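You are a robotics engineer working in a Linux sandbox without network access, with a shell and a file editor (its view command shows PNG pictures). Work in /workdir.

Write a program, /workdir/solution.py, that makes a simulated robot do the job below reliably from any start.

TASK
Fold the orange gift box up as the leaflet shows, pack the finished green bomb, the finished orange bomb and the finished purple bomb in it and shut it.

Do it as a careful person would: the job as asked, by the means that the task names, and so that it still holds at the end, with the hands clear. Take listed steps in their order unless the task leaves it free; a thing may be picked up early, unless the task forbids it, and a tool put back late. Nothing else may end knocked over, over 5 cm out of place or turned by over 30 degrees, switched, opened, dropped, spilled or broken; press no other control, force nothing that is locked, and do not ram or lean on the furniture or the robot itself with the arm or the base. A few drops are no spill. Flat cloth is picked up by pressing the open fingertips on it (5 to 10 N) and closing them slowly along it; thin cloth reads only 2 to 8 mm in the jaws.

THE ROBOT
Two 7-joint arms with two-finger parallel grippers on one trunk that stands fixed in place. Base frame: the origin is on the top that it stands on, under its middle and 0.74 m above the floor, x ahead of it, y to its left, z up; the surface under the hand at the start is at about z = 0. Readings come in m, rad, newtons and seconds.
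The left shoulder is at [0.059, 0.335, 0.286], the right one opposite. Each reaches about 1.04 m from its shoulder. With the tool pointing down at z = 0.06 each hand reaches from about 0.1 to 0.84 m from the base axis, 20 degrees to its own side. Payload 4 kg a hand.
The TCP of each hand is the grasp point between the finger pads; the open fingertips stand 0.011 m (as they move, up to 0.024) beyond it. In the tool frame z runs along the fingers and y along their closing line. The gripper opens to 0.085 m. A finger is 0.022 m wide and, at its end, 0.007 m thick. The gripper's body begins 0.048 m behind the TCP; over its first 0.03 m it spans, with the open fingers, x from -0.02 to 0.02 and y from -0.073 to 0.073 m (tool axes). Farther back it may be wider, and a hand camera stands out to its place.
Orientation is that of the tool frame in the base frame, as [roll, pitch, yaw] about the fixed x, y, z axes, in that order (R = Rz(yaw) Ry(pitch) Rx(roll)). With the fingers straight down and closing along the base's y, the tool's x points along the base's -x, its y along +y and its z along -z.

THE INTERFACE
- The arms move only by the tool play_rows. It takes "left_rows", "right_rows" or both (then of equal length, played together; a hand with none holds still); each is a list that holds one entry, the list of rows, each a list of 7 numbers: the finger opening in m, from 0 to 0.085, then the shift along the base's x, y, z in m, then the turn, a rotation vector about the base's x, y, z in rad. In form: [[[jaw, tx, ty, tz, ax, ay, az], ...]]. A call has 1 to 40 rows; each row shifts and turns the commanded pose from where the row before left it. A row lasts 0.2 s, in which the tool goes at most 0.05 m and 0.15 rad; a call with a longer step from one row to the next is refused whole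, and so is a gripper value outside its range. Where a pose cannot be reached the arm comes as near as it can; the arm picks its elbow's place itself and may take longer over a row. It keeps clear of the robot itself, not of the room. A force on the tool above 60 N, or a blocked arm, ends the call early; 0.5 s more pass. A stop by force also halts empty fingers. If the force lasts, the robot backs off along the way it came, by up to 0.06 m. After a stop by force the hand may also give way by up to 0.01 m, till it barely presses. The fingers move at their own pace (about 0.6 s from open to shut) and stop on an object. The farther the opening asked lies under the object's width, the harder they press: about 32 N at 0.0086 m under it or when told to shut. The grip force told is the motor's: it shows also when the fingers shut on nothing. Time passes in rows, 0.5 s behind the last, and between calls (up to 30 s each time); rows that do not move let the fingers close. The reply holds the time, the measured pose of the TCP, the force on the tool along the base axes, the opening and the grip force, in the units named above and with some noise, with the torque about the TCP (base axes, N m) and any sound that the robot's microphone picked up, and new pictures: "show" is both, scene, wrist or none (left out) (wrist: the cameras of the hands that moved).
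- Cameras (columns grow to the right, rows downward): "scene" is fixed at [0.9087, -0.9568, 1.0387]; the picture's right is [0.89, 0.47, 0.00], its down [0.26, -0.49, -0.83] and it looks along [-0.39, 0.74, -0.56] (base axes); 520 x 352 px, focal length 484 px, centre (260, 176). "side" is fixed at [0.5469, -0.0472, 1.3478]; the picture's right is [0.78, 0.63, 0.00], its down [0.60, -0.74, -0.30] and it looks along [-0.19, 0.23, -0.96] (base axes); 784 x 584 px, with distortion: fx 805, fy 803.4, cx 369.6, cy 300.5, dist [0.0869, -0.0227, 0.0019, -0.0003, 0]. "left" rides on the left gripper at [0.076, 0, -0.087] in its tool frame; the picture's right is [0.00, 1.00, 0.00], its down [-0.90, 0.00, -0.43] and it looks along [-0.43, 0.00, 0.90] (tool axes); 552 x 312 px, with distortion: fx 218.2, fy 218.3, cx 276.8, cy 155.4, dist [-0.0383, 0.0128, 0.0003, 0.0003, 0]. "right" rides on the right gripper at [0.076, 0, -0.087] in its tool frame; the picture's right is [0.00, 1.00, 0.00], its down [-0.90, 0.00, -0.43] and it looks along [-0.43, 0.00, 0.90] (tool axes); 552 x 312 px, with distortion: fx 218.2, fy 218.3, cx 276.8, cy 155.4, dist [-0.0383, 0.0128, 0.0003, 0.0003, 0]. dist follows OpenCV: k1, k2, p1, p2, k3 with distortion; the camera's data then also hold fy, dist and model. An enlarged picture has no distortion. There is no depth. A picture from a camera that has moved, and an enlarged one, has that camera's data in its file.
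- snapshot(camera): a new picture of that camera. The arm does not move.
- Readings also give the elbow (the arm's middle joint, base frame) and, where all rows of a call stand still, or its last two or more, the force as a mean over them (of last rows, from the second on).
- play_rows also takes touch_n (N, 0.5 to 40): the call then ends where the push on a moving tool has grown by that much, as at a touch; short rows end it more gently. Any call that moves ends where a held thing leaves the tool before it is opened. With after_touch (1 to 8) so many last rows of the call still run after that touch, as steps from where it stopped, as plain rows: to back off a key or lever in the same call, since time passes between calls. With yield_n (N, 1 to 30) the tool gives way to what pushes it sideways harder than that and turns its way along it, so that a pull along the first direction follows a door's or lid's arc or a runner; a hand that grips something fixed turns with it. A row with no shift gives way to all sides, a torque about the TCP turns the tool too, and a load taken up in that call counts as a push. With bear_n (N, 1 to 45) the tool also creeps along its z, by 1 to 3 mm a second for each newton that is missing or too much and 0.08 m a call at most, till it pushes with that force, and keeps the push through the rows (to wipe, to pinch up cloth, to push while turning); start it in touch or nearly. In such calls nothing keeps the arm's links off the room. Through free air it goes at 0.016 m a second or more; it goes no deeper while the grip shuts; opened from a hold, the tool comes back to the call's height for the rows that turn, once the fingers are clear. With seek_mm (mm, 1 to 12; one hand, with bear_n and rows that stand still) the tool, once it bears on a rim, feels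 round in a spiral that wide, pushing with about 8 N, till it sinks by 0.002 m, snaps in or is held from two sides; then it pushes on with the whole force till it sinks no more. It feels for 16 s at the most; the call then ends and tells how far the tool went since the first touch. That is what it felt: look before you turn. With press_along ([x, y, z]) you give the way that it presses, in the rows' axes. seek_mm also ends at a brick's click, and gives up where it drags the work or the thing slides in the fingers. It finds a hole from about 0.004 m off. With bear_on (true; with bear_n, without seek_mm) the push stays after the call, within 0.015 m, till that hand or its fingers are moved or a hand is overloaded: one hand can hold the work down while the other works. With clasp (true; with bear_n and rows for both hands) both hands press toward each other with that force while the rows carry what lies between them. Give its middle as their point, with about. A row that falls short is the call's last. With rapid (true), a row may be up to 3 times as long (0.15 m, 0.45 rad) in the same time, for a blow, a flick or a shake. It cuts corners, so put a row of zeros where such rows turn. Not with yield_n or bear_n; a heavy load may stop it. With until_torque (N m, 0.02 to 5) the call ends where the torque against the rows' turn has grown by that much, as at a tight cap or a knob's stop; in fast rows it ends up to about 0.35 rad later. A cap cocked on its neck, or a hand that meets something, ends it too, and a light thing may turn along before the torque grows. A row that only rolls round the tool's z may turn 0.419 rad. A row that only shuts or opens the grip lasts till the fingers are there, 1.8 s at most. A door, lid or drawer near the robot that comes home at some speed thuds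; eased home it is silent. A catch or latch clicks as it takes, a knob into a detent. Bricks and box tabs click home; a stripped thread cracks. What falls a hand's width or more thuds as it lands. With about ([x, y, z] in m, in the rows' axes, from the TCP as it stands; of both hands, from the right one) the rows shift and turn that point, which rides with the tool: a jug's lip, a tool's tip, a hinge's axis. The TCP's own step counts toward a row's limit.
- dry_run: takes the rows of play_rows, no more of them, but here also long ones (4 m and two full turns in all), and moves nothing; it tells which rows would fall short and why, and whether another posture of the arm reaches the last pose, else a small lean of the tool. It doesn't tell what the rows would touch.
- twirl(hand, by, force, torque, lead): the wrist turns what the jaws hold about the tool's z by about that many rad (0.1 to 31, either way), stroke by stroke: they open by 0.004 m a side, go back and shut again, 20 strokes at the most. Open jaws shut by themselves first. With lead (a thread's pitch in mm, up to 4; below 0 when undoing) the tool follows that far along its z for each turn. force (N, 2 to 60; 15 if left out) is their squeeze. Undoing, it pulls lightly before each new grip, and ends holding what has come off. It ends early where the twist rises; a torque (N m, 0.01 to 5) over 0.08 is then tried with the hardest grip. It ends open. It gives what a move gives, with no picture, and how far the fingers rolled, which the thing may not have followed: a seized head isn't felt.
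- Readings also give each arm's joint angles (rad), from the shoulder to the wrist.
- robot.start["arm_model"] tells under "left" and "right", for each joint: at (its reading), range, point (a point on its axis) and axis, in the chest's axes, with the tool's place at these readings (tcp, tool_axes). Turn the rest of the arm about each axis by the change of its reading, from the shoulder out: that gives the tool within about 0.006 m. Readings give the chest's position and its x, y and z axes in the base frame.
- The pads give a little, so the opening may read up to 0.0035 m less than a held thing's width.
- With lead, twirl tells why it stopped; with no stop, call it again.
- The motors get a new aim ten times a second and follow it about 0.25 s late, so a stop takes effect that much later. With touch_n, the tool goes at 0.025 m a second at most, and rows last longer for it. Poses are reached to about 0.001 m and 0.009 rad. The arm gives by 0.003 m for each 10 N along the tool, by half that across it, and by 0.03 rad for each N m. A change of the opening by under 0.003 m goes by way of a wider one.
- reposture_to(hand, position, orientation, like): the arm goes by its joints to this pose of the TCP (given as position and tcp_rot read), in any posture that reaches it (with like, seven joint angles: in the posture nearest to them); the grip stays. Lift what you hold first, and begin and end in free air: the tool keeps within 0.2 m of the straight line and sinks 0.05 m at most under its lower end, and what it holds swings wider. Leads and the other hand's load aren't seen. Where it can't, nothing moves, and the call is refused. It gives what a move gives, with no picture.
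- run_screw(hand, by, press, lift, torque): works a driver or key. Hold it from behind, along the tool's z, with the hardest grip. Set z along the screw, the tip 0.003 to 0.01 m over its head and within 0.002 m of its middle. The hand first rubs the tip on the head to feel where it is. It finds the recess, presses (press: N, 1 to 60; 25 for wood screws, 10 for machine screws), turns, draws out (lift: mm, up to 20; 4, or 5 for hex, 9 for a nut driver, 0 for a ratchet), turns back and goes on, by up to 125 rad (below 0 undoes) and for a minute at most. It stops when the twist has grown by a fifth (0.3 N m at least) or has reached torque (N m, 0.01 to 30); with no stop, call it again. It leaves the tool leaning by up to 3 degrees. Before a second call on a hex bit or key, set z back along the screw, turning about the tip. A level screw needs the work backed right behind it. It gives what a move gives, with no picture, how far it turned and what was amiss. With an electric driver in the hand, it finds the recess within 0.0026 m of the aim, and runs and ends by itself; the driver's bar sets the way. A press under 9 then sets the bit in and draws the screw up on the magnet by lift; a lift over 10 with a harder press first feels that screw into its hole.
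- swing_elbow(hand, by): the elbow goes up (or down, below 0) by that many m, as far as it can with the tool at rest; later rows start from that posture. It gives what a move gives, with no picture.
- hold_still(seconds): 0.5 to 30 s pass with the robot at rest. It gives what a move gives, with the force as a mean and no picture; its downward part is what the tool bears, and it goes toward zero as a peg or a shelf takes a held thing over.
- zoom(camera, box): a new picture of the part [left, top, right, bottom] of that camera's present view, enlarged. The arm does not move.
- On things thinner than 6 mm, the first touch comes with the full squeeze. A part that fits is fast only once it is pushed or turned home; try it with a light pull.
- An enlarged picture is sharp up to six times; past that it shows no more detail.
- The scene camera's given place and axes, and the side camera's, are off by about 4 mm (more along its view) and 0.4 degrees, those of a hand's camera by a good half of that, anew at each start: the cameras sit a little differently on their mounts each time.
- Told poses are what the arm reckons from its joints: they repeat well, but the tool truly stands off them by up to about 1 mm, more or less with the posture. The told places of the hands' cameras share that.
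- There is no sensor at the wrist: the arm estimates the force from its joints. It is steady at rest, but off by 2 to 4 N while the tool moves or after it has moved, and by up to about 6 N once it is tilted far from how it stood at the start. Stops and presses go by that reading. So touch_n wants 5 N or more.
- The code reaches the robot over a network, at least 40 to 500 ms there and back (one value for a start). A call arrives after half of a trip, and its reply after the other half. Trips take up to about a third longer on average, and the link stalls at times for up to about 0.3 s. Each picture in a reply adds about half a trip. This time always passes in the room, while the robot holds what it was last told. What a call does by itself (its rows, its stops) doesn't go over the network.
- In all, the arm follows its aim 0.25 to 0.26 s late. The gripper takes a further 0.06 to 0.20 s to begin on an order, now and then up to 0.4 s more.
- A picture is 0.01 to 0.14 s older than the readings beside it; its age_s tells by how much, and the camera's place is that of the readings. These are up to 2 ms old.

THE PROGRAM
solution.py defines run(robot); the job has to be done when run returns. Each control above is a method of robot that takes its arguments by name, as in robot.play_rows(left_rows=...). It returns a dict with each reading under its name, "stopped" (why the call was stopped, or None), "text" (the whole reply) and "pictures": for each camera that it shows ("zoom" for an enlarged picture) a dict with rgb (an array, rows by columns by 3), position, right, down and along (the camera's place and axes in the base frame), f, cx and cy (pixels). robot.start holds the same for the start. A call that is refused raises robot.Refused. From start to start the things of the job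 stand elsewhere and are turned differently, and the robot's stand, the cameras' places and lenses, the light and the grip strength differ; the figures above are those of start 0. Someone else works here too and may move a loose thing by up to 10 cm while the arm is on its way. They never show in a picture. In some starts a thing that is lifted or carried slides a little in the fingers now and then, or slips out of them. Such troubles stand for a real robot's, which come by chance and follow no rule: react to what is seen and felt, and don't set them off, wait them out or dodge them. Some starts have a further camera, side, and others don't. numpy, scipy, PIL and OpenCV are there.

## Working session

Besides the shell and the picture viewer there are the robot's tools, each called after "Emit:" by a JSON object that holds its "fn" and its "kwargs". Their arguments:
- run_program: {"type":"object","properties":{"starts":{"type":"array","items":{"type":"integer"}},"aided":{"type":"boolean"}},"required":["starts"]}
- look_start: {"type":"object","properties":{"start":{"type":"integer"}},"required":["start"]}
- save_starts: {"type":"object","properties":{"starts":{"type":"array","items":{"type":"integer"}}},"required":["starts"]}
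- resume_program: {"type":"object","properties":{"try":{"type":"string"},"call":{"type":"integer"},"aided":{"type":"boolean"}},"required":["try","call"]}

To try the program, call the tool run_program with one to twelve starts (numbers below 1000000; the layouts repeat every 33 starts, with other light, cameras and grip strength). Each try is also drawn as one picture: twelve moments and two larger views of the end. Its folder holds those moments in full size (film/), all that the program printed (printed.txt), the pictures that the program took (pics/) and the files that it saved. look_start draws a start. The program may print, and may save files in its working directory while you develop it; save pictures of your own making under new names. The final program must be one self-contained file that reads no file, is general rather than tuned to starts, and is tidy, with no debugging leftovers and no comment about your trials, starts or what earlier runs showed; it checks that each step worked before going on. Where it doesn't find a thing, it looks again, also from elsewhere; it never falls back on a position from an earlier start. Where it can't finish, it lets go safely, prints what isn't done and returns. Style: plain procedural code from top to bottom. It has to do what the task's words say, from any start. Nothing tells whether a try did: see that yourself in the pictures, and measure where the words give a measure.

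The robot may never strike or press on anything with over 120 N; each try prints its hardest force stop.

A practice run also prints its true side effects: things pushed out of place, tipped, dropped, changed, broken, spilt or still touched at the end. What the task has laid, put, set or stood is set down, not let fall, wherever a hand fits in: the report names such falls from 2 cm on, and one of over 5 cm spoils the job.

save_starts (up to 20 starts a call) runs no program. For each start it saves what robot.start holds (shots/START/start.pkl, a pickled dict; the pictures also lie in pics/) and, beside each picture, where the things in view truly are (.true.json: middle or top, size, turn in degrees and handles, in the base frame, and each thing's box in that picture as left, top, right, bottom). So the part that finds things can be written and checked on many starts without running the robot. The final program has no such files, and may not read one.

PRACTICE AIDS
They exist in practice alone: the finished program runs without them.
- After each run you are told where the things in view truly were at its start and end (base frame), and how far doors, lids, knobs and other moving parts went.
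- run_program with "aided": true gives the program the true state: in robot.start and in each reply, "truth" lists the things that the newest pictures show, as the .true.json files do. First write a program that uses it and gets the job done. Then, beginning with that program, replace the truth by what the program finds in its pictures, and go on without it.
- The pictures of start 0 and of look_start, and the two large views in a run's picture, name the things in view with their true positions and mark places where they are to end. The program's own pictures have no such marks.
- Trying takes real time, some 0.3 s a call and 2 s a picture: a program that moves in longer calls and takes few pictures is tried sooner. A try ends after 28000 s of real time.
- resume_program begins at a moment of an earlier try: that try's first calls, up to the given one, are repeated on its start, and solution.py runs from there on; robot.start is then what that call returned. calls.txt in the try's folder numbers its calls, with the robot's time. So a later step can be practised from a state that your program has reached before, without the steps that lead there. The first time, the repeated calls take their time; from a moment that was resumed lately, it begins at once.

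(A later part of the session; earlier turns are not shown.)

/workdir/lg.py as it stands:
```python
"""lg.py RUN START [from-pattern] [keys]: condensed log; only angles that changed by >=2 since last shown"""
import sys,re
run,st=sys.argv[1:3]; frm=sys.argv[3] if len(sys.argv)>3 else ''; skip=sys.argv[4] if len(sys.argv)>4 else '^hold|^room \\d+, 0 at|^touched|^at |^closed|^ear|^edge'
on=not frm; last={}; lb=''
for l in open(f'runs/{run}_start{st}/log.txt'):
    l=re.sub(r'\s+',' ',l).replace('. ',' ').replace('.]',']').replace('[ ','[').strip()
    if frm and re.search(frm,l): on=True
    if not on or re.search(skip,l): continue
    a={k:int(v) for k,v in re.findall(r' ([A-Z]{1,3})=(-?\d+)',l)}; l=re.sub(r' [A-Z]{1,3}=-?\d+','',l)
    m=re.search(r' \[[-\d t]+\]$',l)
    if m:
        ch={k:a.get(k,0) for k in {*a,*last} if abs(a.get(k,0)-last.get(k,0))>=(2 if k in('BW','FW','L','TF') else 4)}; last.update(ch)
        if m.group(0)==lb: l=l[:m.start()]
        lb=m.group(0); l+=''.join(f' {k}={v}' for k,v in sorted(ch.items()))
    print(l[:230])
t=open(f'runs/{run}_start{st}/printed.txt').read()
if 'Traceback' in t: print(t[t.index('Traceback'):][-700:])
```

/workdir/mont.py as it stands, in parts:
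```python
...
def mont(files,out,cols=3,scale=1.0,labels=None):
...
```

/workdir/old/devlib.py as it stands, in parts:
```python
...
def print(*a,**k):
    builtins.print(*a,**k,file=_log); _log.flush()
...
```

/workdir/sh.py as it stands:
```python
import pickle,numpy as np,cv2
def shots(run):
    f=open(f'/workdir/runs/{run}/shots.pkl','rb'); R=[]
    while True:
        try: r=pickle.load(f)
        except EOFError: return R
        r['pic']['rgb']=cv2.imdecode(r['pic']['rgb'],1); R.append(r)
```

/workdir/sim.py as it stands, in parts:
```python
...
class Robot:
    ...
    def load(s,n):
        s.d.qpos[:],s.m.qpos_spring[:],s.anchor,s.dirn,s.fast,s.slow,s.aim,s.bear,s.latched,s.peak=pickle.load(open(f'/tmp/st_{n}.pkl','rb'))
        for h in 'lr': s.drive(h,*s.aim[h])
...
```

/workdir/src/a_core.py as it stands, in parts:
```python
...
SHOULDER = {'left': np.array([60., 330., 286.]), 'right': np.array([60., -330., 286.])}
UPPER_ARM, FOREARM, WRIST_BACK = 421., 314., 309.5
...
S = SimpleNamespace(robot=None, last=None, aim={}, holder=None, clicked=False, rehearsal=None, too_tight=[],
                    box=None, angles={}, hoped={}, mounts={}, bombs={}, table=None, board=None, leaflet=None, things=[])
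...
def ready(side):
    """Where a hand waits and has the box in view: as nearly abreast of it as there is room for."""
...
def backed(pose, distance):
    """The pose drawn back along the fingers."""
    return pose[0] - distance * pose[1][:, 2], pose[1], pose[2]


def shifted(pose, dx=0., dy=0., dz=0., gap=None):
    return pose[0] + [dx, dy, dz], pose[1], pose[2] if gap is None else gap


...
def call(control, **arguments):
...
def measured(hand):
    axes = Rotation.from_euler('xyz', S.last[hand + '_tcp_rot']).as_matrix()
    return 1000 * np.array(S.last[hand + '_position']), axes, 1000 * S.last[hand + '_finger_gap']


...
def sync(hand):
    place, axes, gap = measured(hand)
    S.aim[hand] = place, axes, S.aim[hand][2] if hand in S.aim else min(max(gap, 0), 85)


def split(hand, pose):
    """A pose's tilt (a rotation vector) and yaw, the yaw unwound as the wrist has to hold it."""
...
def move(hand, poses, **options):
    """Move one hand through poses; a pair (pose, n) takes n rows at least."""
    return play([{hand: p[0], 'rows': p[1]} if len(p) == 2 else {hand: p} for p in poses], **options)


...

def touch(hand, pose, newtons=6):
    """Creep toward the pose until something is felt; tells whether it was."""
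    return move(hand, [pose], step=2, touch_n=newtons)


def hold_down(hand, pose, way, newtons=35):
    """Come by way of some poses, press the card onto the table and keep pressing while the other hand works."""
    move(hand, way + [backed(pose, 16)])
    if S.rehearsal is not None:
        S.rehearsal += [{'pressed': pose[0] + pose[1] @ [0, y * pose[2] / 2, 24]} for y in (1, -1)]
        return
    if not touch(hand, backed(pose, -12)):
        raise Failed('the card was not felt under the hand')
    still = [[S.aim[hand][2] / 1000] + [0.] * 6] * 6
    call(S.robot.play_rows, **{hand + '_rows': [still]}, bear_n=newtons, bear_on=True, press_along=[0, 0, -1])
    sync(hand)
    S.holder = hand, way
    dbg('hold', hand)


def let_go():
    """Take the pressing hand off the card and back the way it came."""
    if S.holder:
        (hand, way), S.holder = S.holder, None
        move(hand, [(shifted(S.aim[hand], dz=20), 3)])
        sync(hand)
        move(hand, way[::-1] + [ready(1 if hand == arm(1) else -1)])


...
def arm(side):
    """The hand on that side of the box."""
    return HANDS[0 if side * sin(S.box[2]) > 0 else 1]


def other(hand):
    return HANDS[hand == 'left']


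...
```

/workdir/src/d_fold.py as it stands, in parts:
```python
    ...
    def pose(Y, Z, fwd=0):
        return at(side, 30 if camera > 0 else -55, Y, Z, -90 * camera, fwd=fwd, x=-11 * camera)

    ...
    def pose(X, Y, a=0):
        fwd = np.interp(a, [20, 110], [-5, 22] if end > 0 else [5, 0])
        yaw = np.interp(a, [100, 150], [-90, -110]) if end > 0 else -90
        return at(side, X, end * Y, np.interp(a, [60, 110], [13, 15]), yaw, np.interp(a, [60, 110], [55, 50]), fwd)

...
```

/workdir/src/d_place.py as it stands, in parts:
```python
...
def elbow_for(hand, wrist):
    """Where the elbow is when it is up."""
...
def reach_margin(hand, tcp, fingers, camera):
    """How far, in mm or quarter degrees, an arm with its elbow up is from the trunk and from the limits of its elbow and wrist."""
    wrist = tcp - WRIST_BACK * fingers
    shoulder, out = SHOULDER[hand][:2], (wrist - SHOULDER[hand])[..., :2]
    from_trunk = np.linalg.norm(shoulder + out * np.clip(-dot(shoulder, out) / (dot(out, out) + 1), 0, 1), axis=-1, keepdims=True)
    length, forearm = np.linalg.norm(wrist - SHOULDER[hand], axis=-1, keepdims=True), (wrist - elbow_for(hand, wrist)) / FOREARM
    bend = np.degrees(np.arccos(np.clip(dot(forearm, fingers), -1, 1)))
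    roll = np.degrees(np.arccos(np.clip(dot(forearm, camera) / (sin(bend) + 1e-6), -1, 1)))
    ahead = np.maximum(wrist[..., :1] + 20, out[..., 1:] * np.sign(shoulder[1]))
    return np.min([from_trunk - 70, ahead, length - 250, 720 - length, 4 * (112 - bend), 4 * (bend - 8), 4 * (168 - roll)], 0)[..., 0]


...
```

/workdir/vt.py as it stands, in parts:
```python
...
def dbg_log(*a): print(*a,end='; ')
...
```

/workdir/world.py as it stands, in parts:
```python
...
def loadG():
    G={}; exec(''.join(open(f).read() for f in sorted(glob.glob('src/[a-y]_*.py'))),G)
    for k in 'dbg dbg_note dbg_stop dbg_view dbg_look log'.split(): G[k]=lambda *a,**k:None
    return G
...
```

View /workdir/v/a.png

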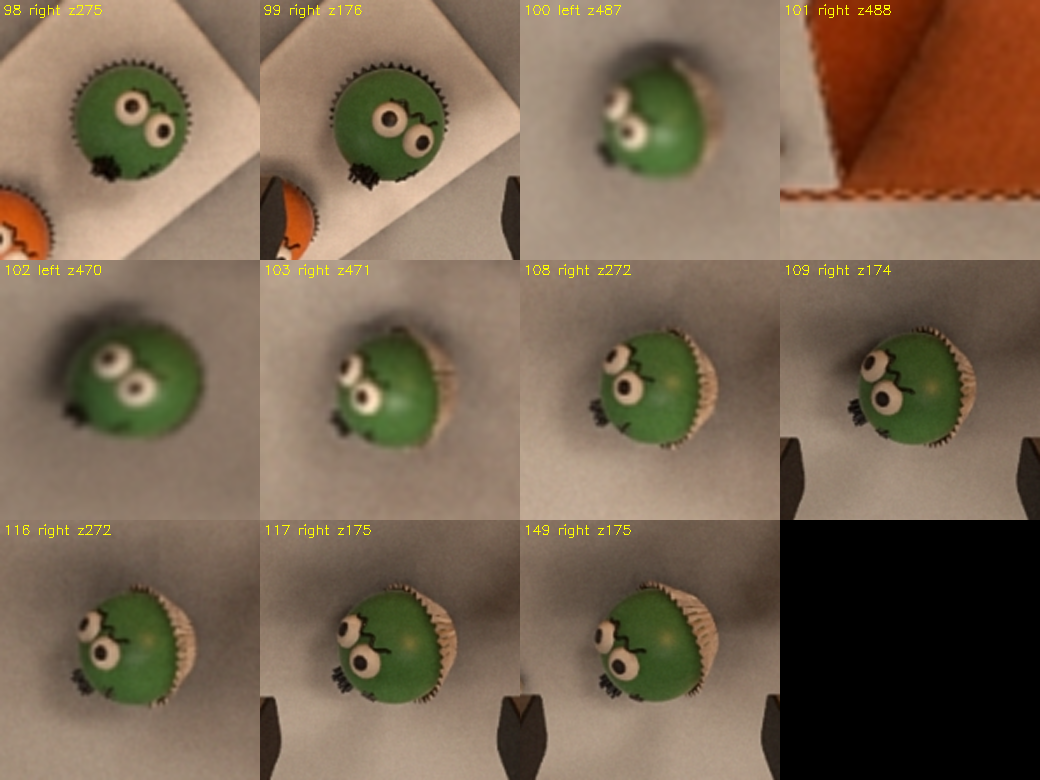

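```bash
cd /workdir; python3 lg.py 061 130 | head -40; echo; python3 lg.py 061 127 | grep -n -B3 -A2 'other arm' | head -40; echo; for s in 100 122; do python3 lg.py 061 $s | grep -B3 -A6 'other arm'; done
```

```text
#8 survey 0.96 t=28 err[-0 -0.2 -0 ] [([-0.9, 1.2, -3.7, -2.1, 0.3, 1.2]), ([2 , 0.6, -2.8, 0 , -2.6, 1.5])]
green [-1 160 37.5] 0.59
purple [175 197 37.5] 0.63
orange [89 176 37.5] 0.71
room -47, 5 at [325 -194 88] [252 -91 78]
STOP a pose is out of reach left hand out of reach, approached as far as the arm can: row 3 (row 3: the arm would meet the other arm; short by 0.035 m and 0.0 rad)
FAILED creasing the front wall: a pose is out of reach
#10 look 0.98 t=72 err[-0.1 -0.1 0 ]
== creasing the front wall
room -47, 5 at [325 -194 88]
STOP a pose is out of reach left hand out of reach, approached as far as the arm can: row 2 (row 2: the arm would meet the other arm; short by 0.005 m and 0.0 rad)
FAILED creasing the front wall: a pose is out of reach
#12 look 0.98 t=113 err[-0 -0 0]
== creasing the front wall
room -46, 5 at [325 -194 88]
STOP a pose is out of reach left hand out of reach, approached as far as the arm can: row 3 (row 3: the arm would meet the other arm; short by 0.037 m and 0.0 rad)
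FAILED creasing the front wall: a pose is out of reach
#14 look 0.98 t=154 err[-0 -0 0]
== creasing the front wall
room -46, 5 at [325 -194 88]
STOP a pose is out of reach left hand out of reach, approached as far as the arm can: row 2 (row 2: the arm would meet the other arm; short by 0.008 m and 0.0 rad)
FAILED creasing the front wall: a pose is out of reach
#16 look 0.98 t=195 err[0.2 -0 0 ]
== creasing the front wall
room -46, 5 at [325 -194 88]
STOP a pose is out of reach left hand out of reach, approached as far as the arm can: row 2 (row 2: the arm would meet the other arm; short by 0.006 m and 0.0 rad)
FAILED creasing the front wall: a pose is out of reach
#18 look 0.97 t=237 err[-0 -0 0]
== creasing the front wall
room -46, 5 at [325 -194 88]
STOP a pose is out of reach left hand out of reach, approached as far as the arm can: row 2 (row 2: the arm would meet the other arm; short by 0.008 m and 0.0 rad)
FAILED creasing the front wall: a pose is out of reach
#20 look 0.98 t=278 err[-0.1 -0.1 0 ]
== creasing the front wall
end
clock 294.0 {'green': array([192., 300., 38]), 'orange': array([229., 218., 38]), 'purple': array([265., 136., 38])}

31-#34 look 0.96 t=384 err[0.7 -0 0.2]
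32-pushed to [251.1 -116.9 216 ] r [28 -133 130] F[-2 -2 -1] g0 [237 -96 -148]
33-#36 look 0.98 t=410 err[1 0.4 0.1]
34:STOP a pose is out of reach left hand out of reach, approached as far as the arm can: row 2 (row 2: the arm would meet the other arm; short by 0.03 m and 0.0 rad)
35-FAILED creasing the front wall: a pose is out of reach
36-#38 look 0.96 t=445 err[0.8 0.4 0.1]
37-== creasing the front wall
38-room -42, 25 at [265 -111 -103.5]
39:STOP a pose is out of reach left hand out of reach, approached as far as the arm can: row 2 (row 2: the arm would meet the other arm; short by 0.012 m and 0.0 rad)
40-FAILED creasing the front wall: a pose is out of reach
41-#40 look 0.96 t=486 err[0.6 0.2 0.1]

#91 look 0.93 t=907 err[-0.6 -1.9 0.4]
#92 look 0.96 t=917 err[-0.6 -3 0.3]
bent l [43 133 135] F[-0 2 8] g3 [351 -205 90] BW=84 L=-48 TF=90
STOP a pose is out of reach left hand out of reach, approached as far as the arm can: row 13 (row 13: the arm would meet the other arm; short by 0.012 m and 0.0 rad)
FAILED creasing the tuck: a pose is out of reach BW=86 L=-23 TF=45
STOP a pose is out of reach left hand out of reach, approached as far as the arm can: row 2 (row 2: the arm would meet the other arm; short by 0.013 m and 0.0 rad)
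STOP a pose is out of reach left hand out of reach, approached as far as the arm can: row 1 (row 1: the arm would meet the other arm; short by 0.013 m and 0.0 rad)
#94 look 0.95 t=978 err[1.4 -0.9 0 ]/86/-21/52
== creasing the tuck [353 -197 82] L=-21 TF=52
room -9, 25 at [392.5 -158 90.5]
carried to [392.5 -158 90.5] l [31 -51 200] F[0 -1 0] g29 [394 -156 91]
#96 look 0.98 t=1008 err[0.3 -1.6 -0.2]
#98 look 0.96 t=1013 err[-1.1 -2 -0.4]
== turning a wing in [409 160 87] RLW=101
#92 look 0.93 t=870 err[-0.8 -0.6 0.3]
#93 look 0.98 t=879 err[-0.5 0.4 0.4]
STOP a pose is out of reach right hand out of reach, approached as far as the arm can: row 9 (row 9: the arm would meet the other arm; short by 0.029 m and 0.0 rad)
FAILED creasing the tuck: a pose is out of reach
STOP a pose is out of reach right hand out of reach, approached as far as the arm can: row 1 (row 1: the arm would meet the other arm; short by 0.008 m and 0.0 rad)
STOP a pose is out of reach right hand out of reach, approached as far as the arm can: row 1 (row 1: the arm would meet the other arm; short by 0.008 m and 0.0 rad)
#95 look 0.98 t=909 err[0.8 -1.4 0.1]/91/-1/-4
== creasing the tuck [410 160 87]
room -12, 26 at [410 120 89.5]
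carried to [405 -120 90] l [29 -51 200] F[3 -0 -2] g30 [405 -119 90]
#97 look 0.99 t=951 err[0.5 -1.3 -0.1]
#99 look 0.98 t=956 err[-0.3 -0.6 0.1]
```

```bash
cd /workdir; python3 lg.py 061 106 'standing the back' '^hold|^room \d+, 0 at|^touched|^at |^closed|^edge' | head -90
```

```text
== standing the back wall up [341 -188 88] BW=93 FW=21 LBE=-26 RBE=-26 TF=-4
#25 look 0.95 t=183 err[0.8 -1.1 0.4]
front wall 1 1
#26 look 0.90 t=191 err[1.3 -1.2 0.4]
held l [30 -14 25] F[1 -5 8] g0 [340 -188 89] FW=152 LFE=-36 RFE=-36
#28 look 0.95 t=235 err[0.5 -0.7 -0.4]/91 E+-=-16/-17 E--=-16/-17
== standing the front wall up FW=91 LFE=-17 RFE=-17
#30 look 0.93 t=237 err[0.4 -0.8 -0.4]
#31 look 0.92 t=247 err[-0.1 -0.5 -0.3]
ear r [-73 29 15] F[1 -1 -2] g0 [341 -189 89] BW=84 LBE=159
ear r [-73 -28 15] F[0 1 -3] g0 [341 -190 89] FW=85 LBE=93 LFE=159
#33 look 0.93 t=290 err[1 -0.1 -0.6]/84/83 E-+=94/93 E--=95/94
== turning the ears in LFE=94
room -56, 24 at [400 -214 85]
carried to [400 -214 85] r [28 -52 201] F[-0 1 -1] g30 [401 -213 85] FW=90
#35 look 0.99 t=319 err[0.9 -1.1 0.1]
#37 look 0.96 t=325 err[0.2 -1 -0 ]
#38 look 0.94 t=334 err[0.5 -1.1 -0.1]
ear l [76 27 11] F[4 -10 3] g0 [411 -212 81] BW=50 RBE=172
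ear l [73 -25 10] F[-2 -1 -2] g0 [410 -211 82] BW=68 FW=85 RBE=102 RFE=143
#40 look 0.93 t=379 err[0.9 -1.1 -0.5]/85/68 E++=101/102 E+-=81/84
== turning the ears in [409 -210 82] RFE=84
#42 look 0.96 t=382 err[1.2 -0.9 -0.5]
#43 look 0.76 t=392 err[1.7 -0.5 -0.2]
lifted l [268 -22 3] F[1 -2 -1] g0 [411 -211 82] ROW=12 RWT=7
#45 look 0.95 t=436 err[0.3 0.2 -0.6] O+=14/11 T+=0/7 I+=3/1
== creasing a side flap [410 -216 82] BW=70
#47 look 0.95 t=438 err[0.1 -0.1 -0.6]
#48 look 0.77 t=447 err[0.7 -1.7 -0.5]
#50 look 0.94 t=476 err[-0.1 0.1 -0.5]/91/63
#52 look 0.97 t=478 err[-0 0.1 -0.5]
#53 look 0.98 t=488 err[-0.2 -1.5 -0.6]
#55 look 0.97 t=506 err[1 -0.3 -0.1]/90/80
room 7, 27 at [410 -220 89.5] [415 -219 81] BW=80 FW=90 L=17 LFE=76
#57 look 0.96 t=509 err[0.9 -0.1 -0.1]
#58 look 0.97 t=519 err[0.7 -1.3 -0.1]
#60 look 0.97 t=536 err[0.2 -0.4 0 ]/90/86
room 7, 27 at [410 -217 89.5] [417 -218 81] BW=86 L=13
#62 look 0.97 t=539 err[0.1 -0.5 0 ]
#63 look 0.95 t=548 err[0.2 -1.5 -0.1]
rolled l [102 -9 31] F[-1 -2 -1] g17 [418 -218 81] BW=75 FW=88 RBE=89 RFE=89 RIW=107 ROW=89 RWT=60
down l [106 -9 32] F[1 2 13] g8 [418 -217 81] RIW=123 RWT=56
down l [106 -10 23] F[2 2 16] g8 BW=77
down l [106 -9 13] F[4 3 14] g8 [419 -217 81]
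pressed l [101 -10 74] F[0 -0 13] g0 RBE=94 RFE=85 RIW=77 ROW=53 RWT=38
#65 look 0.96 t=597 err[-0.4 0.1 0.3] O+=50/50 T+=7/38 I+=105/74
== rolling a side wall [420 -216 81] RBE=89
room 7, 27 at [410 -217 89.5]
#67 look 0.97 t=601 err[-0.5 -0.1 0.3]
#68 look 0.98 t=610 err[0.1 -1.7 0.2]
#70 look 0.95 t=627 err[0.6 -0.7 0.3]/88/82
room 3, 27 at [410 -217 89.5] BW=82
STOP a pose is out of reach left hand out of reach, approached as far as the arm can: row 8 (row 8: joint 4 at its end (1 is at the shoulder); short by 0.006 m and 0.017 rad)
carried to [410 -217 89.5] l [30 -51 199] F[-1 -2 -0] g30 [410 -216 90] BW=80
#72 look 0.97 t=650 err[0.3 -0.6 -0.4]
#74 look 0.97 t=654 err[0.2 -0.6 -0.6]
#75 look 0.93 t=664 err[0.6 -2.4 -0.8]
#77 look 0.97 t=680 err[-0.3 -0.5 -0.5]/89/85
#79 look 0.97 t=682 err[-0.3 -0.7 -0.5]
#80 look 0.96 t=692 err[0.8 -2.4 -0.8]
#82 look 0.96 t=709 err[0.3 -0.7 -0.5]/89/86
#84 look 0.97 t=711 err[0.3 -0.6 -0.5]
#85 look 0.95 t=720 err[0.8 -2.3 -0.7]
rolled l [101 -12 33] F[2 -5 -0] g19 [412 -216 90] BW=85 RFE=90 RIW=108 RLW=4 ROW=90 RWT=55
down l [106 -10 33] F[8 1 16] g8 RIW=121 RWT=59
down l [106 -10 23] F[9 1 16] g8
down l [106 -10 15] F[10 2 17] g8
pressed l [100 -10 73] F[-1 -2 8] g0 [413 -216 90] RBE=93 RFE=86 RIW=78 ROW=52 RWT=39
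#87 look 0.95 t=763 err[0 -1 -0.3] O+=51/51 T+=8/38 I+=104/74
== rolling a side wall RIW=74
#89 look 0.97 t=766 err[-0 -0.9 -0.3]
#90 look 0.93 t=774 err[0.5 -2.8 -0.4]
#92 look 0.94 t=792 err[0.7 -0.5 -0.2]/88/84
#94 look 0.97 t=794 err[0.5 -0.7 -0.2]
#95 look 0.94 t=803 err[1 -2.2 -0.4]
#97 look 0.96 t=820 err[0.5 -0.6 -0.1]/88/85
#99 look 0.98 t=822 err[0.3 -0.9 -0.1]
#100 look 0.93 t=831 err[0.8 -2.6 -0.3]
#102 look 0.96 t=848 err[-0.2 -0.6 0 ]/88/85
#104 look 0.96 t=850 err[-0.2 -0.7 0 ]
#105 look 0.93 t=859 err[0.3 -2.5 -0.2]
rolled l [101 -12 32] F[2 -3 -1] g18 [415 -214 90] L=11 RFE=90 RIW=109 ROW=90 RWT=55
down l [106 -11 33] F[11 3 16] g8 [416 -214 90] RIW=120 RWT=59
down l [106 -12 23] F[10 1 15] g8
down l [106 -11 14] F[11 2 17] g8
pressed l [99 -12 73] F[-0 -3 8] g0 [417 -214 90] RFE=85 RIW=78 ROW=52 RWT=39
#107 look 0.97 t=901 err[0 -0.1 0.2] O+=51/51 T+=7/38 I+=105/74
== rolling a side wall [417 -215 90] RIW=74
#109 look 0.96 t=904 err[0.1 -0.2 0.2]
#110 look 0.96 t=913 err[0.7 -2 0.1]
```

```bash
cd /workdir; python3 - <<'E'
from sh import *; from mont import mont
np.set_printoptions(precision=0,suppress=True,linewidth=200)
R=shots('061_start106')
for i in range(29,41):
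    r=R[i]; L=r['last']; print(i,r['hand'],L['clock'],r['holder'],r['truth']['box'],*[(h[0],1000*np.array(L[h+'_elbow']),np.degrees(L[h+'_joint angles']),np.array(L[h+'_contact_force'])) for h in('left','right')])
mont([R[i]['pic']['rgb'][...,::-1] for i in (35,36,37,38,39,40)],'v/a.png',2,1)
E
grep -n "^hold\|^ear" runs/061_start106/log.txt | head -12; awk '$2>322 && $2<382' runs/061_start106/calls.txt; for s in 101 103 109 114 118 122 117 100; do echo $s; grep "^ear" runs/061_start$s/log.txt | cut -c1-75; done
```

```text
29 right 237.4 False [ 340. -188.   89.] ('l', array([168., 267., 688.]), array([ 32.,  17.,   1., 103., -22.,  52., -88.]), array([ 2., -2.,  0.])) ('r', array([ 154., -359.,  695.]), array([-14.,  13.,  17., 109., -23.,  70., -31.]), array([-0.,  1., -2.]))
30 right 246.6 True [ 340. -188.   89.] ('l', array([300.,  53., 493.]), array([ 50.,  61., -10.,  64.,  -3.,  65., -53.]), array([-5., 11., 42.])) ('r', array([ 154., -359.,  695.]), array([-14.,  13.,  17., 109., -23.,  70., -31.]), array([-2.,  0., -1.]))
31 left 290.4 False [ 341. -190.   89.] ('l', array([170., 267., 687.]), array([ 32.,  17.,   1., 104., -24.,  51., -86.]), array([ 3., -1., -1.])) ('r', array([ 155., -358.,  695.]), array([-13.,  13.,  18., 109., -23.,  70., -30.]), array([-2., -0., -1.]))
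32 right 290.4 False [ 341. -190.   89.] ('l', array([170., 267., 687.]), array([ 32.,  17.,   1., 104., -24.,  51., -86.]), array([ 3., -1., -1.])) ('r', array([ 155., -358.,  695.]), array([-13.,  13.,  18., 109., -23.,  70., -30.]), array([-2., -0., -1.]))
33 left 319.3 False [ 401. -213.   85.] ('l', array([202., 193., 658.]), array([ 45.,  28.,  -9.,  56.,   4.,  97., -53.]), array([ 1., -0., -0.])) ('r', array([  73., -336.,  706.]), array([-2.,  2.,  3., 89., -0., 89.,  6.]), array([-2., -0., -1.]))
34 right 319.3 False [ 401. -213.   85.] ('l', array([202., 193., 658.]), array([ 45.,  28.,  -9.,  56.,   4.,  97., -53.]), array([ 1., -0., -0.])) ('r', array([  73., -336.,  706.]), array([-2.,  2.,  3., 89., -0., 89.,  6.]), array([-2., -0., -1.]))
35 left 325.1 False [ 401. -213.   85.] ('l', array([234., 238., 658.]), array([ 29.,  28.,   0.,  87., -22.,  59., -84.]), array([ 2., -1., -0.])) ('r', array([ 199., -375.,  681.]), array([-16.,  20.,  17., 100., -25.,  73., -32.]), array([-1., -0., -2.]))
36 right 325.1 False [ 401. -213.   85.] ('l', array([234., 238., 658.]), array([ 29.,  28.,   0.,  87., -22.,  59., -84.]), array([ 2., -1., -0.])) ('r', array([ 199., -375.,  681.]), array([-16.,  20.,  17., 100., -25.,  73., -32.]), array([-1., -0., -2.]))
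37 left 334.4 True [ 401. -213.   85.] ('l', array([234., 238., 658.]), array([ 29.,  28.,   0.,  87., -22.,  59., -84.]), array([ 3., -1., -1.])) ('r', array([ 342., -281.,  595.]), array([ 11.,  43.,  -1., 109.,  -5.,  43., -12.]), array([-9., -0., 42.]))
38 left 378.7 False [ 409. -210.   82.] ('l', array([231., 233., 658.]), array([ 31.,  28.,   3.,  87., -24.,  59., -82.]), array([ 3., -1., -1.])) ('r', array([ 193., -375.,  683.]), array([-16.,  19.,  17., 101., -25.,  72., -32.]), array([ 0., -0., -2.]))
39 right 378.7 False [ 409. -210.   82.] ('l', array([231., 233., 658.]), array([ 31.,  28.,   3.,  87., -24.,  59., -82.]), array([ 3., -1., -1.])) ('r', array([ 193., -375.,  683.]), array([-16.,  19.,  17., 101., -25.,  72., -32.]), array([ 0., -0., -2.]))
40 left 382.5 False [ 409. -210.   82.] ('l', array([249., 229., 648.]), array([ 30.,  31.,   2.,  82., -23.,  62., -79.]), array([ 2., -2., -0.])) ('r', array([ 186., -372.,  685.]), array([-16.,  18.,  17., 103., -25.,  71., -35.]), array([-1.,  0., -1.]))
7:hold l [-26 100 8] F[11 2 36] g0 [344 -186 91] 
14:hold l [-25 100 8] F[10 1 35] g0 [345 -188 91] FW=21
20:hold r [-178 -1 6] F[ 1 4 39] g78 [342 -189 89] BW=20 FW=21 LIW=2 LWT=-2
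28:hold r [-179 -0 6] F[ 1 4 40] g78 [341 -188 88] BW=93 FW=21 LBE=-26 LIW=2 LWT=-2 RBE=-26 TF=-4
34:hold l [17 4 6] F[11 5 42] g71 [340 -188 89] BW=93 FW=91 LBE=-26 LFE=-17 RBE=-26 RFE=-17 TF=-4
36:ear r [-73 29 15] F[ 1 -1 -2] g0 [341 -189 89] BW=84 FW=91 LBE=159 LFE=-17 RBE=-26 RFE=-17 TF=-4
37:ear r [-73 -28 15] F[ 0 1 -3] g0 [341 -190 89] BW=83 FW=85 LBE=93 LFE=159 RBE=-26 RFE=-17 TF=-4
44:hold r [-21 0 5] F[-1 9 42] g70 [401 -213 85] BW=83 FW=90 LBE=93 LFE=93 RBE=-26 RFE=-17 TF=-4
46:ear l [76 27 11] F[ 4 -10 3] g0 [411 -212 81] BW=50 FW=90 LBE=93 LFE=93 RBE=172 RFE=-17 TF=-4
47:ear l [ 73 -25 10] F[-2 -1 -2] g0 [410 -211 82] BW=68 FW=85 LBE=93 LFE=93 RBE=102 RFE=143 TF=-4
51:hold r [-33 2 3] F[ 3 7 35] g19 [410 -210 82] BW=68 FW=85 LBE=93 LFE=93 RBE=102 RFE=84 TF=-4
58:hold r [-39 2 4] F[-6 10 42] g18 [410 -215 82] BW=70 FW=85 LBE=93 LFE=93 RBE=102 RFE=84 ROW=11 RWT=7 TF=-4
110 324.1 s play_rows
111 325.1 s play_rows
112 325.3 s snapshot
113 325.6 s snapshot
114 330.1 s play_rows
115 332.5 s play_rows
116 334.4 s play_rows
117 334.5 s snapshot
118 338.2 s play_rows
119 344.2 s play_rows
120 350.9 s hold_still
121 353.4 s play_rows
122 358.5 s play_rows
123 365.1 s hold_still
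124 367.2 s play_rows
125 372.1 s play_rows
126 373.6 s play_rows
127 374.7 s play_rows
128 378.7 s play_rows
129 378.9 s snapshot
130 379.2 s snapshot
101
ear r [-73 30 16] F[ 1 -0 1] g0 [362 -155 86] BW=82 FW=91 LBE=157 LFE=-17 R
ear r [-73 -29 16] F[ 1 -1 1] g0 [363 -156 85] BW=82 FW=84 LBE=93 LFE=159 R
ear l [74 29 12] F[ 1 -1 -3] g0 [344 -226 78] BW=78 FW=89 LBE=92 LFE=94 RBE
ear l [ 75 -29 11] F[-1 1 -2] g0 [345 -226 78] BW=78 FW=84 LBE=92 LFE=94 RB
103
ear l [74 31 12] F[-1 2 -2] g0 [389 -302 88] BW=78 FW=91 LBE=-18 LFE=-17 RB
ear l [ 74 -27 13] F[ 1 3 -0] g0 [389 -302 88] BW=78 FW=84 LBE=-18 LFE=-17 
ear r [-72 30 14] F[-2 -2 -1] g0 [331 -213 90] BW=82 FW=89 LBE=158 LFE=-17 
ear r [-72 -28 14] F[-2 1 -2] g0 [331 -213 90] BW=81 FW=86 LBE=93 LFE=160 R
109
ear r [-72 29 14] F[-2 1 -0] g0 [311 -193 91] BW=83 FW=91 LBE=159 LFE=-19 R
ear r [-72 -29 14] F[-2 3 -1] g0 [312 -194 91] BW=83 FW=86 LBE=93 LFE=161 R
ear l [74 31 11] F[ 2 -1 0] g0 [309 -351 89] BW=80 FW=90 LBE=93 LFE=95 RBE=
ear l [ 75 -28 12] F[ 1 2 -0] g0 [309 -351 89] BW=80 FW=83 LBE=93 LFE=95 RB
114
ear r [-73 30 14] F[-1 -2 1] g0 [356 -172 84] BW=83 FW=91 LBE=159 LFE=-17 R
ear r [-73 -28 14] F[-1 -1 -0] g0 [357 -173 84] BW=83 FW=85 LBE=94 LFE=159 
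ear l [73 30 10] F[-1 -2 -2] g0 [340 -187 75] BW=80 FW=89 LBE=94 LFE=94 RBE
ear l [ 73 -28 11] F[-1 -1 -2] g0 [340 -187 75] BW=80 FW=84 LBE=94 LFE=94 R
118
ear r [-74 27 16] F[ 0 0 -3] g0 [334 -210 91] BW=83 FW=90 L=4 LBE=152 LFE=-
ear r [-74 -32 15] F[-1 2 -1] g0 [335 -211 91] BW=83 FW=81 L=4 LBE=90 LFE=1
ear l [75 31 12] F[-1 3 1] g0 [394 -288 90] BW=79 FW=90 L=4 LBE=90 LFE=96 R
ear l [ 74 -28 11] F[-1 3 1] g0 [395 -288 90] BW=79 FW=83 L=4 LBE=90 LFE=96
122
ear r [-72 28 14] F[ 0 -1 0] g0 [401 208 95] BW=82 FW=90 LBE=156 LFE=-21 RB
ear r [-72 -29 14] F[-0 0 0] g0 [402 208 95] BW=82 FW=84 LBE=91 LFE=160 RBE
ear l [73 29 14] F[ 3 0 -1] g0 [398 150 88] BW=82 FW=90 LBE=91 LFE=94 RBE=1
ear l [ 75 -28 13] F[ 2 3 -1] g0 [398 151 88] BW=81 FW=84 LBE=91 LFE=94 RBE
117
ear l [74 30 14] F[-2 -1 -0] g0 [209 267 90] BW=83 FW=90 L=-3 LBE=-15 LFE=-
ear l [ 74 -27 14] F[-1 1 0] g0 [210 267 90] BW=83 FW=86 L=-3 LBE=-15 LFE=-
ear r [-75 32 10] F[ 1 -0 -3] g0 [259 369 86] BW=76 FW=90 L=-3 LBE=158 LFE=
ear r [-75 -25 10] F[-0 2 -2] g0 [259 369 86] BW=76 FW=85 L=-3 LBE=92 LFE=1
100
ear l [73 29 14] F[-0 -0 3] g0 [391 -242 85] BW=82 FW=90 LBE=-21 LFE=-15 RB
ear l [ 73 -29 14] F[-0 1 3] g0 [391 -242 85] BW=81 FW=83 LBE=-20 LFE=-15 R
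ear r [-71 30 14] F[-2 1 -0] g0 [341 -202 91] BW=83 FW=90 LBE=158 LFE=-15 R
ear r [-71 -29 14] F[-1 1 -0] g0 [342 -202 90] BW=83 FW=84 LBE=93 LFE=162 R
```

View /workdir/v/a.png

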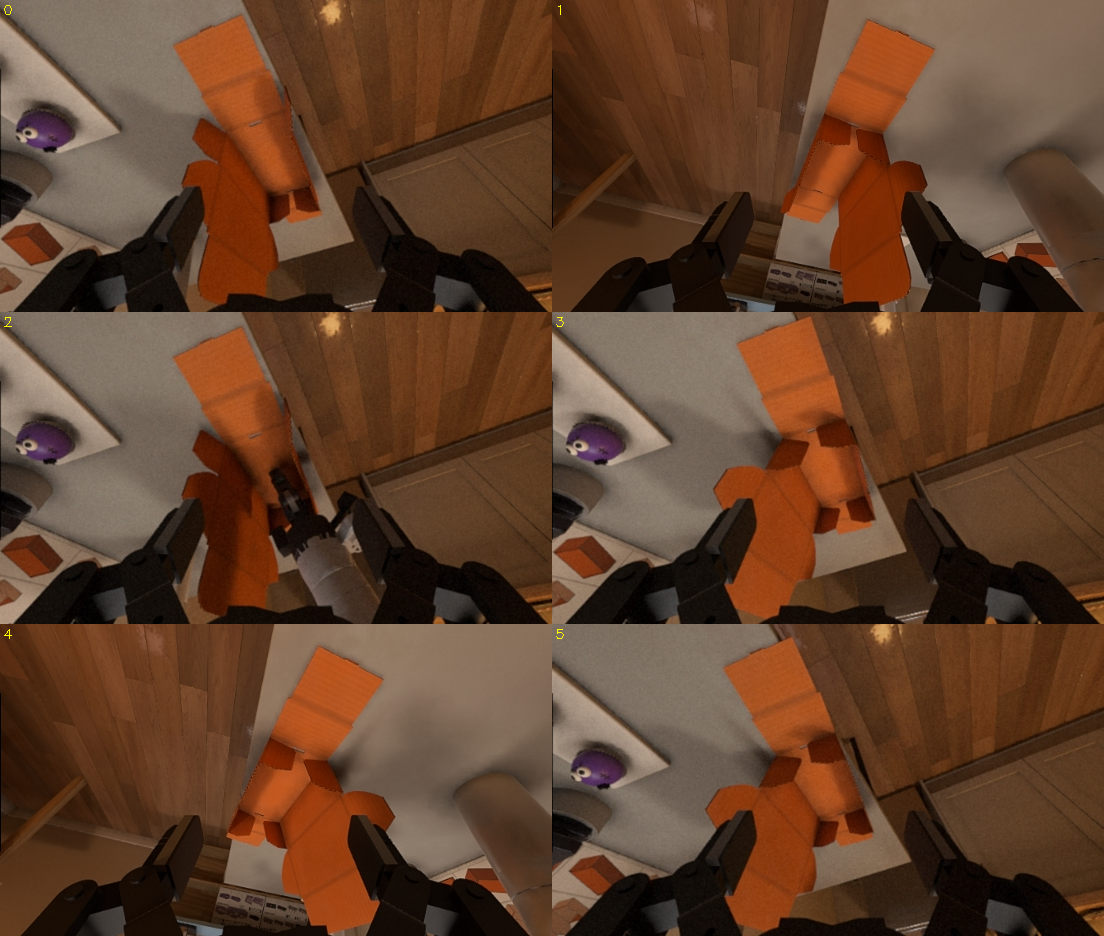

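```bash
cd /workdir; python3 - <<'E'
from sh import *
np.set_printoptions(precision=0,suppress=True,linewidth=220)
def show(run,ids):
  R=shots(run)
  for i in ids:
    r=R[i]; L=r['last']; print(run,i,r['hand'],L['clock'],r['holder'],r['truth']['box'])
    for h in('left','right'): print('   ',h[0],'tcp',1000*np.array(L[h+'_position']),np.degrees(L[h+'_tcp_rot']),'elb',1000*np.array(L[h+'_elbow']),np.degrees(L[h+'_joint angles']))
show('061_start122',[92]); show('061_start100',[91]); show('061_start101',[87,88,89,90,91,92][:0])
import json
for run,a,b in(('061_start130',30,75),('061_start122',875,910)):
  print(run); print(''.join(l for l in open(f'runs/{run}/calls.txt') if a<float(l.split()[1])<b))
E
python3 - <<'E'
import pickle,numpy as np
np.set_printoptions(precision=3,suppress=True,linewidth=220)
s=pickle.load(open('/workdir/shots/0/start.pkl','rb'))
m=s['arm_model']; print(m.keys())
for j in m['left'].get('joints',m['left']) if isinstance(m['left'],dict) else m['left']: print(j)
print({k:v for k,v in m['left'].items() if k!='joints'})
E
```

```text
061_start122 92 right 878.8 True [409. 160.  87.]
    l tcp [412. 182.  24.] [180.  16.  -2.] elb [305. 134. 566.] [ 40.  48.  32. 104. -33.  55.  13.]
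    r tcp [449. -45. 239.] [-173.   19.  -72.] elb [ 202. -284.  679.] [ 20.  21.  -6.  98. -19.  53. -88.]
061_start100 91 left 917.3 True [ 350. -205.   90.]
    l tcp [395.  -3. 237.] [173.  19.  69.] elb [175. 264. 685.] [ 32.  18.  -3. 102. -21.  50. -93.]
    r tcp [ 354. -229.   23.] [180.  16.   0.] elb [ 301. -189.  601.] [ 32.  41.  23. 118. -27.  43.  13.]
061_start130
15 41.5 s play_rows
16 45.3 s play_rows
17 46.6 s play_rows
18 49.5 s play_rows
19 50.7 s play_rows
20 52.9 s play_rows
21 54.1 s play_rows
22 56.8 s play_rows
23 58.0 s play_rows
24 59.2 s play_rows
25 60.4 s play_rows
26 63.3 s reposture_to
27 68.5 s reposture_to
28 71.7 s play_rows
29 71.8 s snapshot
30 72.0 s snapshot

061_start122
331 877.1 s play_rows
332 878.8 s play_rows
333 878.9 s snapshot
334 881.3 s play_rows
335 882.9 s play_rows
336 884.6 s play_rows
337 885.8 s play_rows
338 887.1 s play_rows
339 888.6 s play_rows
340 890.2 s play_rows
341 893.7 s play_rows
342 894.9 s play_rows
343 897.6 s reposture_to
344 905.3 s reposture_to
345 908.0 s play_rows
346 909.0 s play_rows
347 909.0 s snapshot
348 909.1 s snapshot

dict_keys(['left', 'right'])
at
range
point
axis
slides
tcp
tool_axes
{'at': [-0.09582, 0.17157, 0.48101, 1.579, -0.07941, 1.41023, -2.55813], 'range': [[-3.05433, 3.05433], [-2.19911, 2.19911], [-3.05433, 3.05433], [0.03491, 2.53073], [-3.05433, 3.05433], [-2.04204, 2.04204], [-3.05433, 3.05433]], 'point': [[0.06, 0.33, -0.1283], [0.0595, 0.3354, 0.0], [0.0946, 0.3451, 0.2073], [0.1338, 0.3432, 0.4141], [0.309, 0.4513, 0.3804], [0.3963, 0.5087, 0.3635], [0.3964, 0.5087, 0.196]], 'axis': [[0.0, 0.0, -1.0], [-0.0957, 0.9954, 0.0], [0.17, 0.0163, 0.9853], [-0.5386, 0.8388, 0.079], [0.8238, 0.544, -0.1595], [-0.551, 0.8345, 0.0007], [0.0, 0.0009, -1.0]], 'slides': [False, False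, False, False, False, False, False], 'tcp': [0.3964, 0.5089, 0.054], 'tool_axes': [[-1.0, 0.0, 0.0], [0.0, 1.0, 0.0009], [0.0, 0.0009, -1.0]]}
```

```bash
cd /workdir; cp -r src old/src_061; python3 - <<'E'
import re
def sub(f,a,b,n=1):
    s=open(f).read(); assert s.count(a)>=1,(f,a); open(f,'w').write(s.replace(a,b) if n==0 else s.replace(a,b,n))
# let_go: the aim is only true once the hand is free
sub('src/a_core.py',"""        move(hand, [(shifted(S.aim[hand], dz=20), 3)])
        sync(hand)
        move(hand, way[::-1] + [ready(1 if hand == arm(1) else -1)])
""","""        move(hand, [(shifted(S.aim[hand], dz=28), 4)])
        sync(hand)
        move(hand, way[::-1] + [ready(1 if hand == arm(1) else -1)])
        sync(hand)
""")
sub('src/a_core.py',"""    move(hand, way + [backed(pose, 16)])
    if S.rehearsal is not None:
        S.rehearsal += [{'pressed': pose[0] + pose[1] @ [0, y * pose[2] / 2, 24]} for y in (1, -1)]
        return
""","""    move(hand, way + [backed(pose, 16)])
    if S.rehearsal is not None:
        S.rehearsal += [{'pressed': pose[0] + pose[1] @ [0, y * pose[2] / 2, 24]} for y in (1, -1)]
        return
    raise_elbow(hand)
""")
sub('src/a_core.py',"""def touch(hand, pose, newtons=6):""","""def raise_elbow(hand):
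    \"\"\"Swing an elbow that has drifted toward the other arm back up.\"\"\"
    tcp, axes, _ = measured(hand)
    drift = 1000 * np.array(S.last[hand + '_elbow']) - elbow_for(hand, tcp - WRIST_BACK * axes[:, 2])
    if drift[1] * np.sign(SHOULDER[hand][1]) < -40:
        call(S.robot.swing_elbow, hand=hand, by=0.1)
        dbg_log('elbow', drift, 1000 * np.array(S.last[hand + '_elbow']) - elbow_for(hand, tcp - WRIST_BACK * axes[:, 2]), S.last['text'][:150])


def touch(hand, pose, newtons=6):""")
sub('src/d_place.py',"""    return np.min([from_trunk - 70, ahead, length - 250,""","""    from_other = np.linalg.norm((wrist - SHOULDER[other(hand)])[..., :2], axis=-1, keepdims=True)
    return np.min([from_trunk - 70, from_other - 170, ahead, length - 250,""")
E
python3 - <<'E'
# elbow drift statistics of holders and workers in run 061
from sh import *; from world import *
G=loadG(); globals().update({k:v for k,v in G.items() if not k.startswith('__')})
np.set_printoptions(precision=0,suppress=True,linewidth=220)
for st in (100,101,103,106,109,114,117,118,122):
    out=[]
    for r in shots(f'061_start{st}'):
        if r['holder']:
            S.last=r['last']; h=other(r['hand']); tcp,axes,_=measured(h)
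            d=1000*np.array(S.last[h+'_elbow'])-elbow_for(h,tcp-WRIST_BACK*axes[:,2]); out.append('%s%.0f/%.0f'%(h[0],d[1]*np.sign(SHOULDER[h][1]),d[2]))
    print(st,' '.join(out))
E
```

```text
100 l46/-16 l46/-16 r-128/-47 l64/-10 r-95/-16 l46/-19 r-57/-6 r-54/-5 r-52/-5 l38/-9 l38/-10 l28/-7 r-73/-10 r-71/-9
101 l26/-4 l24/-4 r-116/-48 r-148/-48 l17/-3 r-71/-9 r-68/-8 r-64/-7 r-61/-6 l7/0 l8/-0 l11/-2 r-59/-7 l7/-0 l9/-0
103 l34/-7 l30/-6 r-83/-18 l28/-3 r-44/-3 l19/-3 r-10/-0 r-10/-0 r-8/-1 l13/-1 l14/-2 l11/-1 r-32/-2 r-29/-2
106 l43/-17 l44/-17 r-24/-1 r-22/-1 l20/-3 r10/0 r16/-0 r13/-0 r14/-0 r14/-0 r13/-1 r14/-0 r21/-1 r20/-1 r20/-1 r20/-1 r19/-1 r19/-1 r20/-1 r19/-0 r19/-1 r21/-1 r19/-1 r17/-0 r18/-0 r18/-1 r19/-1
109 l36/-14 l36/-14 r-109/-32 l110/-36 l27/-6 r-63/-7 r-61/-6 r-61/-7 r-61/-7 l23/-5 l24/-5 l21/-5 r-19/-0 l19/-3
114 l31/-7 l32/-7 r-123/-50 r-141/-47 l21/-3 r-51/-4 r-48/-4 r-47/-4 r-43/-4 l8/-1 l11/-0 r-57/-6 l9/-1 r-50/-5
117 r22/-6 r21/-6 l-33/-5 r68/-20 r41/-38 l9/-0 l48/-4 l46/-4 l46/-4 r-14/-3 r-13/-2 r-11/-2 l200/-72 l132/-33
118 l36/-11 l37/-11 r-151/-59 r-146/-58 l82/-17 l39/-14 r-70/-9 r-64/-7 r-60/-6 r-58/-6 l48/-18 l47/-18 l44/-17 r-37/-2 r-36/-3
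122 r41/-13 r41/-13 l-97/-24 r86/-18 l-113/-24 r60/-22 r67/-24 r67/-22 r65/-22 r64/-21 l-116/-27 l-108/-23 l-106/-24 r35/-8 l-100/-21 r21/-1
```

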